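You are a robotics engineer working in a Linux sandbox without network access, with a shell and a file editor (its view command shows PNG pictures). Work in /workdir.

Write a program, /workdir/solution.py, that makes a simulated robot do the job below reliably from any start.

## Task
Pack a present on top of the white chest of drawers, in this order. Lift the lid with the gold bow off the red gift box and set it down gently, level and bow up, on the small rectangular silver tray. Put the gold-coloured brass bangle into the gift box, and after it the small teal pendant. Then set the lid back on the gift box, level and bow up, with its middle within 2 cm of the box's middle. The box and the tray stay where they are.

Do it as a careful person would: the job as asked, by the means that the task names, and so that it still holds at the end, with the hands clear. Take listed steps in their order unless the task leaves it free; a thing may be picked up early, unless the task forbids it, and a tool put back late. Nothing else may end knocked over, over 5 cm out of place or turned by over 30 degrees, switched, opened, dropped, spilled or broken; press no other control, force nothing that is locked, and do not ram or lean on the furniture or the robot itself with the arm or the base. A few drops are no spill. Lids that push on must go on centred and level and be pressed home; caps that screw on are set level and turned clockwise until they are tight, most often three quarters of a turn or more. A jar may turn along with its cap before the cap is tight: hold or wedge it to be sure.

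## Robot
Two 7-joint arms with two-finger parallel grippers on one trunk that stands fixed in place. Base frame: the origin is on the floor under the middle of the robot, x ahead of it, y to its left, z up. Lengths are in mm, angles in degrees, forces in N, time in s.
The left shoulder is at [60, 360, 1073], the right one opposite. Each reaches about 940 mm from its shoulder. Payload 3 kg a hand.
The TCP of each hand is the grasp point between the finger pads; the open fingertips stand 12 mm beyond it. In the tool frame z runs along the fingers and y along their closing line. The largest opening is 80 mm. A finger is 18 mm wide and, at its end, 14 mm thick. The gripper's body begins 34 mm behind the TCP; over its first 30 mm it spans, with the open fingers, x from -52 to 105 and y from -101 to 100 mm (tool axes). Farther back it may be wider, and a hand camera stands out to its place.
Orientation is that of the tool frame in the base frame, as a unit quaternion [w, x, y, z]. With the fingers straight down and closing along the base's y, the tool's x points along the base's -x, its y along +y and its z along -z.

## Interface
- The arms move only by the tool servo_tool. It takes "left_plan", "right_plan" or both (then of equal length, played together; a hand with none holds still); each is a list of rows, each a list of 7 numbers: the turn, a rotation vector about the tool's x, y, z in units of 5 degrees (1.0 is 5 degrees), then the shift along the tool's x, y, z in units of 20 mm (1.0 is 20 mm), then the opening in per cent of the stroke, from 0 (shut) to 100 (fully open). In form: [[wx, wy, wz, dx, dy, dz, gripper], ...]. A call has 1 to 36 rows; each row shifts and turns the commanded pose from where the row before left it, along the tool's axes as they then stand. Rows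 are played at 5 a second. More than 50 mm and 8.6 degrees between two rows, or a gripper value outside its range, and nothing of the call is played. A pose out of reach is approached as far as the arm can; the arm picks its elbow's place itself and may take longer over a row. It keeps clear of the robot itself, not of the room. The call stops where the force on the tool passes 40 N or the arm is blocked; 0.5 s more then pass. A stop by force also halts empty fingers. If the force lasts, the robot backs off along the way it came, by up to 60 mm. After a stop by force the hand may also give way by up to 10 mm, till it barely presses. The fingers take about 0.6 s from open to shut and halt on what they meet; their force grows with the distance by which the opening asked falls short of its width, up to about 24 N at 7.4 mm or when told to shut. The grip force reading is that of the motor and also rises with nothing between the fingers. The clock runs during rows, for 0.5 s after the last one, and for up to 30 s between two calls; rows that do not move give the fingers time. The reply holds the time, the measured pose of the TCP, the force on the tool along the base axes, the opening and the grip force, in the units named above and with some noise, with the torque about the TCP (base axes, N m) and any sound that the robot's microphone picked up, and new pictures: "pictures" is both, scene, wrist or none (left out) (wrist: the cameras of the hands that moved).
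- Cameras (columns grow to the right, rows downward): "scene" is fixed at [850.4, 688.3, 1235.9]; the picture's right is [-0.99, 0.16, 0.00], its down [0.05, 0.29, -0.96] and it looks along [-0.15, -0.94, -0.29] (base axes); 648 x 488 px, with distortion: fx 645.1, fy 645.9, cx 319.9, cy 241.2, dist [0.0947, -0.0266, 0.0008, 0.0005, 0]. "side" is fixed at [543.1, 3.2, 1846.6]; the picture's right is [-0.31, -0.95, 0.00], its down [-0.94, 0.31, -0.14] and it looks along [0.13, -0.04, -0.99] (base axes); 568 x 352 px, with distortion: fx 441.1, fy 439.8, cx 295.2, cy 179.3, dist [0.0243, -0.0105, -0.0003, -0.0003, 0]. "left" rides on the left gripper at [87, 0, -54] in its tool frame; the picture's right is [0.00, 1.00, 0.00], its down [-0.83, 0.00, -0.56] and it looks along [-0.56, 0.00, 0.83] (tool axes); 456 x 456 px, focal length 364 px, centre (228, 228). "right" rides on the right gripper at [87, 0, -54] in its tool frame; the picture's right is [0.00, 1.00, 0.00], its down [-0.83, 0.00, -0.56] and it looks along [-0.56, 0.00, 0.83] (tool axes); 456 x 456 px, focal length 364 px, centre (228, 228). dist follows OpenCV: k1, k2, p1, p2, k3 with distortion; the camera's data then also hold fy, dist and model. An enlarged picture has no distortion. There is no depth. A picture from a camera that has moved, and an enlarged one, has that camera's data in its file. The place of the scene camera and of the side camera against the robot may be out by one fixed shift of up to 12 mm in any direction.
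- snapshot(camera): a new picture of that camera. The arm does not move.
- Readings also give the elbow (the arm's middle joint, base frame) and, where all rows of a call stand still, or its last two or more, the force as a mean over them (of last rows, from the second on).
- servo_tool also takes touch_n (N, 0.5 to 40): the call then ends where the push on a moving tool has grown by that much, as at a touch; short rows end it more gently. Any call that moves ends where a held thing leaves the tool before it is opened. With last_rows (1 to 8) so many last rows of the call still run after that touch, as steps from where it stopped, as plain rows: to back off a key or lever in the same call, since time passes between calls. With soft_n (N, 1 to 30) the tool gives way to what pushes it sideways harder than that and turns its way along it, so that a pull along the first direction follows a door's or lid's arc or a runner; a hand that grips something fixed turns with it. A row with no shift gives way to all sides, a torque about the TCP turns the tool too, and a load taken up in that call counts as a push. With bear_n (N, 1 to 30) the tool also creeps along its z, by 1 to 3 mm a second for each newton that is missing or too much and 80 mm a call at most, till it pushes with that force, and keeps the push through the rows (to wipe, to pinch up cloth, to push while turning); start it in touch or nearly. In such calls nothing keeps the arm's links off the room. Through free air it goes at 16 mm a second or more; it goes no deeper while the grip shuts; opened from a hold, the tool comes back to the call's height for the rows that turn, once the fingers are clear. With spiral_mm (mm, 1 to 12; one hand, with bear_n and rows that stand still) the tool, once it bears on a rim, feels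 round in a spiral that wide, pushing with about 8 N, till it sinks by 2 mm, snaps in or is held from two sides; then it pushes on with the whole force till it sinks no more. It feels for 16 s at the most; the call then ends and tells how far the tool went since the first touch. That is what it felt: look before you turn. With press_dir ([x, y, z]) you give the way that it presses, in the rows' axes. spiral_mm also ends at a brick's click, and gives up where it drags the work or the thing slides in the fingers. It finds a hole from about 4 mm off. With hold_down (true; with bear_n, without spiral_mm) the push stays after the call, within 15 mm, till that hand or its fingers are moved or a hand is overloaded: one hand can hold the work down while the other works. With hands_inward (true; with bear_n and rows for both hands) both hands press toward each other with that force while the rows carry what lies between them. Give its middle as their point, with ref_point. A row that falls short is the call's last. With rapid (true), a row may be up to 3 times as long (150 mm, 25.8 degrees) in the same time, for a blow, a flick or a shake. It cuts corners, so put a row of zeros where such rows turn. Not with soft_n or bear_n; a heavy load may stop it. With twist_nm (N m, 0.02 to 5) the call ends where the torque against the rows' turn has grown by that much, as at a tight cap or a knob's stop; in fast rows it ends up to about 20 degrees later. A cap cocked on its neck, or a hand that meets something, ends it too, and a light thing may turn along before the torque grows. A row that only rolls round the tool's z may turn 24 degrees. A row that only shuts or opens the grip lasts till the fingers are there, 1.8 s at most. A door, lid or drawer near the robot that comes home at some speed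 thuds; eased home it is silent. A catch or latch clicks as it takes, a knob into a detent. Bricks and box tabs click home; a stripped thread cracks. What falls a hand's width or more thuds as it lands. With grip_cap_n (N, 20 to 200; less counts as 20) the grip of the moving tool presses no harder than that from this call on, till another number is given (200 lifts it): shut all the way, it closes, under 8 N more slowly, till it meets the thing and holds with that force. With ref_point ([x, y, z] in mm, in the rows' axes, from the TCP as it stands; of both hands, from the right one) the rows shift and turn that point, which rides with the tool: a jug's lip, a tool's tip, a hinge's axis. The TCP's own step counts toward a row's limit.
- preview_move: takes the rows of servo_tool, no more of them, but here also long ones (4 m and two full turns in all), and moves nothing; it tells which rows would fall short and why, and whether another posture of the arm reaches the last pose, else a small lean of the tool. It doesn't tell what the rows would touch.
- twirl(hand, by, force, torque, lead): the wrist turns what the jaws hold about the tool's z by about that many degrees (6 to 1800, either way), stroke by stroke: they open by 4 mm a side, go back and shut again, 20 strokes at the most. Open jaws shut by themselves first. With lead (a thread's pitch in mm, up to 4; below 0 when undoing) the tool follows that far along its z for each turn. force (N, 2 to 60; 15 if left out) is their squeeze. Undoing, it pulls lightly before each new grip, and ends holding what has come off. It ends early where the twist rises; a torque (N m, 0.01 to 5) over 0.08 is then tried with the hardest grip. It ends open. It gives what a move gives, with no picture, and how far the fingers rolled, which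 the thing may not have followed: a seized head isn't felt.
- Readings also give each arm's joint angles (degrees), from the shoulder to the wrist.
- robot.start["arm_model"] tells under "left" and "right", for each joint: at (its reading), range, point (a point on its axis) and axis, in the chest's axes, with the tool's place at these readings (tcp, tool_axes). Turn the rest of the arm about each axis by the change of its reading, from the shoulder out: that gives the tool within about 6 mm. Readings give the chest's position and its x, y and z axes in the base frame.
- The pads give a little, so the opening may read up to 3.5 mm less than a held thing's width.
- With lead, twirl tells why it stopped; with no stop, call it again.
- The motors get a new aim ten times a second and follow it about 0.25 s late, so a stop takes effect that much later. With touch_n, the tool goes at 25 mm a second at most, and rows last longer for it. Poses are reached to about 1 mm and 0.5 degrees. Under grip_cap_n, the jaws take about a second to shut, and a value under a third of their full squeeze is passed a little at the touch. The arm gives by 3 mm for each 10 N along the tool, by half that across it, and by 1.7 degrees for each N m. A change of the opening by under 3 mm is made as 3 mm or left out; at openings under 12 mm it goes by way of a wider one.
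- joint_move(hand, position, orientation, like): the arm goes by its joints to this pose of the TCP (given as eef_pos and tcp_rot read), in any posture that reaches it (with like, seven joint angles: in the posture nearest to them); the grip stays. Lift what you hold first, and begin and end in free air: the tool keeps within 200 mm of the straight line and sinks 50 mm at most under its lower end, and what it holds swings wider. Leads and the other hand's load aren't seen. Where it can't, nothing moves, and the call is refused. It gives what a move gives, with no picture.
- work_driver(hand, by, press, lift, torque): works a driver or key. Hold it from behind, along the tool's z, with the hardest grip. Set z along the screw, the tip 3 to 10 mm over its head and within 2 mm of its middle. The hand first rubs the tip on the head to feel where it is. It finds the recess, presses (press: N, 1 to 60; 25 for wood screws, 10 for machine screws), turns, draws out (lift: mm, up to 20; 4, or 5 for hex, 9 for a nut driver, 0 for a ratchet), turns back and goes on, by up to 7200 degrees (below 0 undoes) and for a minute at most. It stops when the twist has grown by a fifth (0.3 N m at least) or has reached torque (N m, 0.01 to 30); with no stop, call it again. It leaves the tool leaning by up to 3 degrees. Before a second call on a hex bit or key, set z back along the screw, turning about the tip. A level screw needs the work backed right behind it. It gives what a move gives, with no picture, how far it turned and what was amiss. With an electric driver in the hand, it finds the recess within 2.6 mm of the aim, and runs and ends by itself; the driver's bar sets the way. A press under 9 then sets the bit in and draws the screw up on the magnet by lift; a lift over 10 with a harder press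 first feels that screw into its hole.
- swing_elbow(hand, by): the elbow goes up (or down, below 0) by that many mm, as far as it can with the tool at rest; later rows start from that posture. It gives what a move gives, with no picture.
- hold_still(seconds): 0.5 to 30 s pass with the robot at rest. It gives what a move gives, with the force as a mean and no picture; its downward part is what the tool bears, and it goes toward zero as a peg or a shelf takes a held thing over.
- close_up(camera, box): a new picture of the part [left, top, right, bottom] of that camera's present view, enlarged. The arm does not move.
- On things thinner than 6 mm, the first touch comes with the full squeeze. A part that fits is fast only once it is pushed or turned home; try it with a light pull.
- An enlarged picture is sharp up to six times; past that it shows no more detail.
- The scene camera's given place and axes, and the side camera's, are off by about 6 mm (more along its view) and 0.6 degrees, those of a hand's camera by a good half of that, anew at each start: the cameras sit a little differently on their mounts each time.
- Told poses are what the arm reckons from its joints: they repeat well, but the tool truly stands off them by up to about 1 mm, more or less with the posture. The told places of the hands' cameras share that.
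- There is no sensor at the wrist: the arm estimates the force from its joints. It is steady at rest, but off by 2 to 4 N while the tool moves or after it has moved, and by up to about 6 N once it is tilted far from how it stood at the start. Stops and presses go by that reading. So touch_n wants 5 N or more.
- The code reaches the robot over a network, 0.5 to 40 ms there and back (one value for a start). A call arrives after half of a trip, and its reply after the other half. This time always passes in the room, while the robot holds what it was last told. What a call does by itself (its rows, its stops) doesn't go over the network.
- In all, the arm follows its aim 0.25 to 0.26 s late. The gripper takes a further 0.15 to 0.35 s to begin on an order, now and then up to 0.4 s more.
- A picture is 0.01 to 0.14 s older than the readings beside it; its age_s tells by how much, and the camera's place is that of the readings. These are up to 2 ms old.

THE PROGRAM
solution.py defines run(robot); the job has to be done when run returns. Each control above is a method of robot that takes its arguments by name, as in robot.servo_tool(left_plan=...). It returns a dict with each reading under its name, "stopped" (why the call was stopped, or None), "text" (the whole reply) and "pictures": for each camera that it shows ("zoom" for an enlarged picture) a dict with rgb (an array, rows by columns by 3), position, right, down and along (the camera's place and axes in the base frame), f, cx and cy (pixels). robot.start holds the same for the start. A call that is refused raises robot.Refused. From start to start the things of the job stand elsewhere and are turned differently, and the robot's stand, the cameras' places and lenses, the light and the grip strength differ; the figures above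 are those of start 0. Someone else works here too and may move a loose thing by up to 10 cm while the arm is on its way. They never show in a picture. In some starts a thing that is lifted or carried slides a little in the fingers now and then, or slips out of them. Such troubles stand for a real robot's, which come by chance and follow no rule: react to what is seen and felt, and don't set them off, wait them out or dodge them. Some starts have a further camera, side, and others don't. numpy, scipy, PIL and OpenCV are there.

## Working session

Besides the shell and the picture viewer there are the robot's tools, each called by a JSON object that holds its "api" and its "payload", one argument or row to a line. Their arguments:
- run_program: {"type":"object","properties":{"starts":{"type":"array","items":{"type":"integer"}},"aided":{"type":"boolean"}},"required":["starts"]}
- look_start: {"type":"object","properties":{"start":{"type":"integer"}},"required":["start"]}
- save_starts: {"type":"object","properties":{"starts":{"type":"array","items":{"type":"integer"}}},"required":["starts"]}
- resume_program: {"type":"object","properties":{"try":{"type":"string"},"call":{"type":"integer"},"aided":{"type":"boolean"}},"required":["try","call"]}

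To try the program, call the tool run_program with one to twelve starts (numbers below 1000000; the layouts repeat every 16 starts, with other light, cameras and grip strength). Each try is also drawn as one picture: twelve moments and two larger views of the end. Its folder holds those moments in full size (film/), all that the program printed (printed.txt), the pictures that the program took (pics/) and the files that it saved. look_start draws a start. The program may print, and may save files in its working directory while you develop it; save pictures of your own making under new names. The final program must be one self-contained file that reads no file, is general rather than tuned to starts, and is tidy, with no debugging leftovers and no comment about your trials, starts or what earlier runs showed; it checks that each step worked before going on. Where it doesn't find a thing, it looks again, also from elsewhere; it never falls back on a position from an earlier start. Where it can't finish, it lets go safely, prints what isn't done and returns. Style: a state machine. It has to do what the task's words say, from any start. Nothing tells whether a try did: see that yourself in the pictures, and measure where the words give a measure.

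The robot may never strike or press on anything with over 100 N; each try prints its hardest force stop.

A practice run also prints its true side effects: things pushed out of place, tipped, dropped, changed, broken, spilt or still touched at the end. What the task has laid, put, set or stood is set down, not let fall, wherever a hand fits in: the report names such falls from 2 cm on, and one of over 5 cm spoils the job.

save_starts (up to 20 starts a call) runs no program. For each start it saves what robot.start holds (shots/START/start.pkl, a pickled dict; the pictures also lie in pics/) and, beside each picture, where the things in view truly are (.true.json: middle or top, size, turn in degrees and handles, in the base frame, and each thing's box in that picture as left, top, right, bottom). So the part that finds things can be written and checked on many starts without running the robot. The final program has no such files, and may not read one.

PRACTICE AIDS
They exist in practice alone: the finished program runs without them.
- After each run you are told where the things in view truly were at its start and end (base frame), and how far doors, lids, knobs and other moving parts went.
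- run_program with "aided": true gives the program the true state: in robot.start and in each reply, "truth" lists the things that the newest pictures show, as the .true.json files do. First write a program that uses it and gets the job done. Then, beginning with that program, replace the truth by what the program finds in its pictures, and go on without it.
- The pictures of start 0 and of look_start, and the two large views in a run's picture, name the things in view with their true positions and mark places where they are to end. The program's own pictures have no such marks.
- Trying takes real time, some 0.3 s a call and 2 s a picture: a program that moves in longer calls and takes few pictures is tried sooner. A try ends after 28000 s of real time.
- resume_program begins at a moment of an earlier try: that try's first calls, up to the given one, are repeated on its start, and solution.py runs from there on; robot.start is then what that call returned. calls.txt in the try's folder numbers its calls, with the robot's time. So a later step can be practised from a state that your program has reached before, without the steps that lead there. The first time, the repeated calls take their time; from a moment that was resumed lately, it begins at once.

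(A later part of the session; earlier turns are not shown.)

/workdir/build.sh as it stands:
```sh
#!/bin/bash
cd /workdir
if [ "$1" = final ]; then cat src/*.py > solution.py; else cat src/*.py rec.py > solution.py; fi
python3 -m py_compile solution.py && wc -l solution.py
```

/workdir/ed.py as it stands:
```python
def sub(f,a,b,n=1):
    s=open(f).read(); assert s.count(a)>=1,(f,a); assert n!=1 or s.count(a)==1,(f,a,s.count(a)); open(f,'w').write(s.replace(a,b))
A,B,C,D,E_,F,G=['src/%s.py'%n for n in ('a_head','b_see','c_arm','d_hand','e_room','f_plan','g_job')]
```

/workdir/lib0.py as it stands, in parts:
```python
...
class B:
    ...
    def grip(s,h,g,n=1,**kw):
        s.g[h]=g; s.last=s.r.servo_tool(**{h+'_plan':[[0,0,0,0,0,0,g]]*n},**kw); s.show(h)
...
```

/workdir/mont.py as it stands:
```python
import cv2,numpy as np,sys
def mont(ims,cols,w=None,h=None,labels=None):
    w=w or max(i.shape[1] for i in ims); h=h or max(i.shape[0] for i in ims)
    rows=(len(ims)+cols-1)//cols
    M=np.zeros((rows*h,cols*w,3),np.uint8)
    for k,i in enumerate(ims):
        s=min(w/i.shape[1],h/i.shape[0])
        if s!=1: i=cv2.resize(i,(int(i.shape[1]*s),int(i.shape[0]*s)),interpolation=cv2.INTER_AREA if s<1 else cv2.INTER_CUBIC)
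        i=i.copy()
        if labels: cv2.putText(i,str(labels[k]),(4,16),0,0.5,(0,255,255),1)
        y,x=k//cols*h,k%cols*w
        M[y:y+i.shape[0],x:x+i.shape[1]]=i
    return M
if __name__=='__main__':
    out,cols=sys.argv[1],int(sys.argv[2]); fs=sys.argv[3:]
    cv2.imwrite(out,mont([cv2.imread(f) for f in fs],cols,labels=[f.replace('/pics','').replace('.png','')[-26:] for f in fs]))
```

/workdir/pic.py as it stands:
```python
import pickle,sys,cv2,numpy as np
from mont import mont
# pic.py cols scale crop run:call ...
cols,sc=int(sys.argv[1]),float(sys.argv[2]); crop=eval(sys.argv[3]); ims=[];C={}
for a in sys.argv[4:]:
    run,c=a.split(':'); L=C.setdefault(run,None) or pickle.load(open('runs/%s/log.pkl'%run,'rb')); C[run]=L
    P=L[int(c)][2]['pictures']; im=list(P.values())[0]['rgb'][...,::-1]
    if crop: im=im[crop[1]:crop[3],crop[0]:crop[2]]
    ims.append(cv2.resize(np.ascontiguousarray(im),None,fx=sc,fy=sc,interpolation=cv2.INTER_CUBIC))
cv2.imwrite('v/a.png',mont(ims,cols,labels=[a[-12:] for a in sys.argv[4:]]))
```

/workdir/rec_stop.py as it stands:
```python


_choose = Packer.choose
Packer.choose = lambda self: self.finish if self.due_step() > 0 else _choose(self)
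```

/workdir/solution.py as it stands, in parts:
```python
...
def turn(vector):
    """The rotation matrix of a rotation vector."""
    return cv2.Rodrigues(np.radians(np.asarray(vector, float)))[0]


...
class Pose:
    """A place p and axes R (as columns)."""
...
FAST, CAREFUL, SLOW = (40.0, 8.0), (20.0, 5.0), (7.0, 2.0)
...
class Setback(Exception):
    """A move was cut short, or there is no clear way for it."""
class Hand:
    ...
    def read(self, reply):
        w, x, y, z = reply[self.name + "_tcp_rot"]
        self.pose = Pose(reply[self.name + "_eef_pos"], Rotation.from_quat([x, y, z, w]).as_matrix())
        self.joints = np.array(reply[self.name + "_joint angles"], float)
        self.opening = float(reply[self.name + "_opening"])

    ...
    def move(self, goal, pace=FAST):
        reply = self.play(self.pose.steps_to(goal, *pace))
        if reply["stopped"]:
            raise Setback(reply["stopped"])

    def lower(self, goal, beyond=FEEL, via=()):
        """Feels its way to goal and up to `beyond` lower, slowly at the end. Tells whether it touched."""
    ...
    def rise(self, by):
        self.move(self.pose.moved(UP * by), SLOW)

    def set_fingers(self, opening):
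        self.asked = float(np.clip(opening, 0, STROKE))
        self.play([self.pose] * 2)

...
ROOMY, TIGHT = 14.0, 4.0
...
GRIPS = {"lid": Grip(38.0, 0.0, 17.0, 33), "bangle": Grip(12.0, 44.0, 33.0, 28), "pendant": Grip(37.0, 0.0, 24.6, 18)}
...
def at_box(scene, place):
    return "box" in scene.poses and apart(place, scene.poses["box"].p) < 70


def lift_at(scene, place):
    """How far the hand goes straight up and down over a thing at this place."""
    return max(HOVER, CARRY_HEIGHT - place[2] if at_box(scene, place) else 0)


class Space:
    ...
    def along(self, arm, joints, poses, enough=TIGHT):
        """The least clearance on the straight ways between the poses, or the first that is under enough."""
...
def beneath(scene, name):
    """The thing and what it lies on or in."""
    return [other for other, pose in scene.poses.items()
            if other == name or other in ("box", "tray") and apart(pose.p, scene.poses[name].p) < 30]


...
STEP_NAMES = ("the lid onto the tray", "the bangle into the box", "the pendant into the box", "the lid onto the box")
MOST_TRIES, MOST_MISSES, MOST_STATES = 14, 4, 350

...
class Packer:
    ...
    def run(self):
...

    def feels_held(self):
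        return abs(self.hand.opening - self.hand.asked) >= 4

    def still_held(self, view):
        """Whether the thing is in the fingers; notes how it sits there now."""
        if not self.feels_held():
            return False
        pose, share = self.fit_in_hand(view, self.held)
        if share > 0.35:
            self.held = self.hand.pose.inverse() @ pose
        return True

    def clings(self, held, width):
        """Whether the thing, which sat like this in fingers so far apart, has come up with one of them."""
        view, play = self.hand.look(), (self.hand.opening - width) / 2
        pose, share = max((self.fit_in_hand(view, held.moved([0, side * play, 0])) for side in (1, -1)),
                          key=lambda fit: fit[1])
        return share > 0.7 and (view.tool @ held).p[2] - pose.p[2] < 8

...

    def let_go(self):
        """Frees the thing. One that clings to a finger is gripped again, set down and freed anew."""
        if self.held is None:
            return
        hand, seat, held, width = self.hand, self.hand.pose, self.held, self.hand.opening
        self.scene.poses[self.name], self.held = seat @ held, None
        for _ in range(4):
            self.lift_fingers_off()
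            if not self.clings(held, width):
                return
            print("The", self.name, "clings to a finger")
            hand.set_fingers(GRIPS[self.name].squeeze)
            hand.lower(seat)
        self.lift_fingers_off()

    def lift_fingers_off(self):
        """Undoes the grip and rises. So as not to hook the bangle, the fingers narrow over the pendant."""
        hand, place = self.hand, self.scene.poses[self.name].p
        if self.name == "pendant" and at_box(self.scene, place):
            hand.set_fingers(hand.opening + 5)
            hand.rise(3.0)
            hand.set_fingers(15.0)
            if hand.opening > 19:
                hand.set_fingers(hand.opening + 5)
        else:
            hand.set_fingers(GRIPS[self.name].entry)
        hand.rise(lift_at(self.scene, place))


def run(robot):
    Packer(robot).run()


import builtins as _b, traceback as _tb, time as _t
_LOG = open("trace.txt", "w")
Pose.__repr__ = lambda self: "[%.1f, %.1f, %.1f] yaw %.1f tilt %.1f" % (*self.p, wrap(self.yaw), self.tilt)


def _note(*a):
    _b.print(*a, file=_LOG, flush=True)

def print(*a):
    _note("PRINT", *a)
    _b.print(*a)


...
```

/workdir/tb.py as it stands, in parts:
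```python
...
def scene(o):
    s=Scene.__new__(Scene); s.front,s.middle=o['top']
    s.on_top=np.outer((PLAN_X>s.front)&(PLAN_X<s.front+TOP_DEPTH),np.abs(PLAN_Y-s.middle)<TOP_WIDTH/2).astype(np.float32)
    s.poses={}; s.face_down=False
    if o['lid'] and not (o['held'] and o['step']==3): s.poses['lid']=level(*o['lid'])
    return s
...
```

```bash
cd /workdir && sed -n '/#53 /,$p' runs/041_start169/trace.txt | cut -c1-85; python3 pic.py 3 1.0 "(60,150,400,456)" $(grep PIC runs/041_start169/trace.txt | tail -6 | awk '{print "041_start169:" substr($1,2)}')
```

```text
      #53 r t=88 n=26 [663.8, 159.7, 918.9] op 16.3 F[3, -1, 3] q[30, 49, 15, 73, -15
      #54 r t=101 n=2 [663.8, 159.8, 919.2] op 38.2 F[2, 0, 6] q[30, 49, 15, 73, -15,
      #55 r t=102 n=3 [664.1, 160.1, 939.4] op 38.2 F[0, -1, 1] q[30, 47, 15, 72, -15
      #56 r t=103 n=1 [663.9, 160.1, 939.0] op 38.2 F[0, -1, 1] q[30, 47, 15, 72, -15
    clings True at 888.7   nfit 5 [669.5, 152.9, 889.7] yaw 39.4 tilt 0.8 0.28 0.67 |
PRINT clings; trying press
      #57 r t=107 n=26 [663.8, 159.6, 918.6] op 38.2 F[0, 1, 2] q[30, 49, 16, 74, -15
      #58 r t=113 n=28 [665.0, 160.8, 916.7] op 38.2 F[-3, -5, 28] q[29, 49, 16, 74, 
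      #59 r t=114 n=4 [663.0, 159.4, 919.4] op 38.4 F[2, 2, 4] q[30, 49, 15, 72, -16,
      #60 r t=115 n=1 [663.0, 159.4, 919.6] op 38.4 F[3, 2, 4] q[30, 49, 15, 72, -16,
    clings True at 869.3   nfit 5 [669.8, 151.2, 869.2] yaw 40.4 tilt 0.8 0.21 0.73 |
PRINT clings; trying press
      #61 r t=117 n=15 [662.9, 159.2, 919.0] op 38.2 F[0, 1, 1] q[29, 49, 16, 73, -15
      #62 r t=122 n=28 [664.7, 159.7, 918.2] op 38.2 F[1, 2, 7] q[29, 48, 16, 74, -16
      #63 r t=124 n=3 [662.3, 159.5, 937.2] op 38.2 F[1, 1, 0] q[30, 48, 16, 72, -16,
      #64 r t=124 n=1 [662.4, 159.7, 936.9] op 38.2 F[1, 0, 1] q[30, 48, 16, 72, -16,
    clings True at 886.6   nfit 5 [669.3, 151.2, 887.2] yaw 39.4 tilt 1.2 0.26 0.73 |
PRINT clings; trying pitch-
      #65 r t=129 n=25 [663.6, 160.1, 919.0] op 38.2 F[1, 1, 3] q[29, 49, 16, 74, -16
      #66 r t=131 n=8 [664.3, 160.4, 921.3] op 38.2 F[1, 2, 8] q[34, 63, 16, 42, -14,
      #67 r t=133 n=8 [663.2, 160.0, 936.4] op 38.2 F[-1, 2, 2] q[29, 48, 17, 73, -16
      #68 r t=134 n=1 [663.2, 160.0, 936.3] op 38.2 F[-1, 2, 2] q[29, 48, 17, 73, -16
    clings True at 886.0   nfit 5 [670.8, 150.8, 884.6] yaw 37.5 tilt 1.6 0.07 0.74 |
PRINT clings; trying pitch-
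      #69 r t=137 n=25 [664.7, 159.0, 921.1] op 38.2 F[2, 0, 4] q[28, 49, 17, 74, -16
      #70 r t=139 n=8 [664.8, 161.0, 921.3] op 38.4 F[-1, -1, 4] q[34, 64, 16, 40, -1
      #71 r t=141 n=8 [664.1, 159.0, 937.9] op 38.2 F[0, 0, 2] q[28, 48, 18, 73, -16,
      #72 r t=142 n=1 [663.8, 159.2, 938.2] op 38.2 F[1, 0, 2] q[28, 48, 18, 73, -16,
    clings False at 887.9   nfit 6 [670.9, 151.2, 887.9] yaw 38.0 tilt 0.6 0.00 0.71 
```

View /workdir/v/a.png

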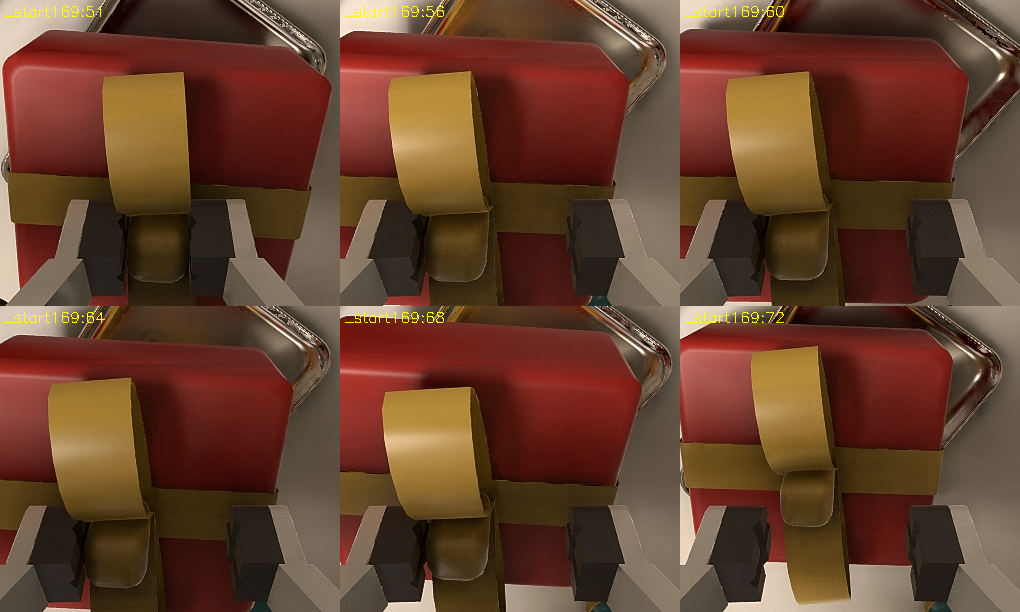

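```bash
cd /workdir && python3 - <<'EOF'
from ed import *
s=open(G).read()
i=s.index('    def let_go(self):'); j=s.index('def run(robot):')
s=s[:i]+'''    def let_go(self):
        """Frees the thing and rises. A lid that clings to a finger is set down again and rocked loose."""
        if self.held is None:
            return
        hand, seat, held, width = self.hand, self.hand.pose, self.held, self.hand.opening
        place = self.scene.poses[self.name] = seat @ held
        self.held = None
        self.loosen_grip()
        for _ in range(MOST_ROCKS):
            hand.rise(lift_at(self.scene, place.p))
            if self.name != "lid" or not self.clings(held, width):
                return
            print("The lid clings to a finger")
            hand.lower(seat)
            self.rock()
        hand.set_fingers(GRIPS["lid"].squeeze)
        self.held = held
        raise Setback("the lid does not come off the fingers")

    def loosen_grip(self):
        """Undoes the grip. So as not to hook the bangle, the fingers narrow again over the pendant."""
        hand = self.hand
        if self.name == "pendant" and at_box(self.scene, self.scene.poses["pendant"].p):
            hand.set_fingers(hand.opening + 5)
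            hand.rise(3.0)
            hand.set_fingers(15.0)
            if hand.opening > 19:
                hand.set_fingers(hand.opening + 5)
        else:
            hand.set_fingers(GRIPS[self.name].entry)

    def rock(self):
        """Tilts the hand to and fro about the fingers' closing line, as far as there is room."""
        hand, rest, space = self.hand, self.hand.pose, self.space(beneath(self.scene, self.name))
        for way in (1, -1):
            tilts = (Pose(rest.p, rest.R @ turn([0, way * angle, 0])) for angle in (18, 12, 6))
            clear = (tilt for tilt in tilts if space.along(hand.arm, hand.joints, [rest, tilt]) >= TIGHT)
            hand.move(next(clear, rest), SLOW)
            hand.move(rest, SLOW)


'''+s[j:]
s=s.replace("MOST_TRIES, MOST_MISSES, MOST_STATES = 14, 4, 350","MOST_TRIES, MOST_MISSES, MOST_ROCKS, MOST_STATES = 14, 4, 6, 350")
s=s.replace('''    def feels_held(self):
        return abs(self.hand.opening - self.hand.asked) >= 4

''','').replace("        if not self.feels_held():\n","        if abs(self.hand.opening - self.hand.asked) < 4:\n")
open(G,'w').write(s)
EOF
./build.sh && cat rec_stop.py >> solution.py
```

```text
1866 solution.py
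```

{"api": "resume_program", "payload": {
  "try": "037_start169",
  "call": 53
}}

```text
start 169: the program ran to its end; ended at 140 s after 23 calls; force stops 0; side effects: none; picture: runs/042_start169/film.png
truly, at the start (base frame, mm): box lid middle [749.0, 31.0, 892.0], turned 180.0 degrees; silver tray top [664.0, 163.0, 864.0], turned 8.0 degrees; brass bangle middle [931.0, -103.0, 868.0], turned -39.0 degrees; gift box middle [749.0, 31.0, 876.0], turned 180.0 degrees; teal resin pendant middle [616.0, 40.0, 863.0], turned 103.0 degrees; rubber stamp middle [620.0, -194.0, 899.0], turned -90.0 degrees; kitchen scale tare button middle [584.0, 275.0, 879.0], slid to -0.0 (shut 0.0, open 2.0); ink pad middle [670.0, -314.0, 868.0], turned -90.0 degrees; bottom right small parts cabinet drawer middle [915.0, -146.0, 1160.0], slid to 0.0 (shut 0.0, open 125.0); kitchen scale middle [670.0, 330.0, 869.0], turned -90.0 degrees; middle right small parts cabinet drawer middle [915.0, -146.0, 1257.0], slid to 0.0 (shut 0.0, open 125.0); silver display tray middle [664.0, 163.0, 864.0], turned 8.0 degrees; bottom third small parts cabinet drawer middle [915.0, -49.0, 1160.0], slid to 0.0 (shut 0.0, open 125.0); middle third small parts cabinet drawer middle [915.0, -49.0, 1257.0], slid to 0.0 (shut 0.0, open 125.0); pencil middle [883.0, -374.0, 949.0], turned -29.0 degrees; bottom second small parts cabinet drawer middle [915.0, 48.0, 1160.0], slid to 0.0 (shut 0.0, open 125.0)
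truly, at the end (base frame, mm): box lid middle [657.0, 167.0, 895.0], turned -142.0 degrees; brass bangle middle [931.0, -103.0, 868.0], turned -39.0 degrees; gift box middle [749.0, 31.0, 876.0], turned 180.0 degrees; teal resin pendant middle [616.0, 40.0, 863.0], turned 103.0 degrees; kitchen scale middle [670.0, 330.0, 869.0], turned -90.0 degrees; kitchen scale tare button middle [584.0, 275.0, 879.0], slid to -0.0 (shut 0.0, open 2.0); ink pad middle [670.0, -314.0, 868.0], turned -90.0 degrees; rubber stamp middle [620.0, -194.0, 899.0], turned -90.0 degrees; pencil middle [883.0, -374.0, 949.0], turned -29.0 degrees; pen middle [886.0, -405.0, 935.0], turned 29.0 degrees; silver display tray middle [664.0, 163.0, 864.0], turned 8.0 degrees; marker pen middle [913.0, -373.0, 931.0], turned 17.0 degrees; pen pot middle [910.0, -390.0, 909.0], turned -90.0 degrees; pen middle [935.0, -376.0, 935.0], turned -152.0 degrees
truly, parts that move: kitchen scale tare button slides from 0 (shut) to 2 (open) mm: -0 at the start, -0 to -0 on the way, -0 at the end; bottom right small parts cabinet drawer slides from 0 (shut) to 125 (open) mm: 0 at the start, 0 to 0 on the way, 0 at the end; middle right small parts cabinet drawer slides from 0 (shut) to 125 (open) mm: 0 at the start, 0 to 0 on the way, 0 at the end; bottom third small parts cabinet drawer slides from 0 (shut) to 125 (open) mm: 0 at the start, 0 to 0 on the way, 0 at the end; middle third small parts cabinet drawer slides from 0 (shut) to 125 (open) mm: 0 at the start, 0 to 0 on the way, 0 at the end; bottom second small parts cabinet drawer slides from 0 (shut) to 125 (open) mm: 0 at the start, 0 to 0 on the way, 0 at the end; top chest drawer slides from 0 (shut) to 373 (open) mm: 0 at the start, 0 to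 0 on the way, 0 at the end; bottom left small parts cabinet drawer slides from 0 (shut) to 125 (open) mm: 0 at the start, 0 to 0 on the way, 0 at the end
Setback: the fingers met something over the lid
The lid clings to a finger
The lid clings to a finger
The present is packed.
```

```bash
cd /workdir && rm -f v/resume.txt && cp -r src v/src_042 && ./build.sh
```

```text
1866 solution.py
```

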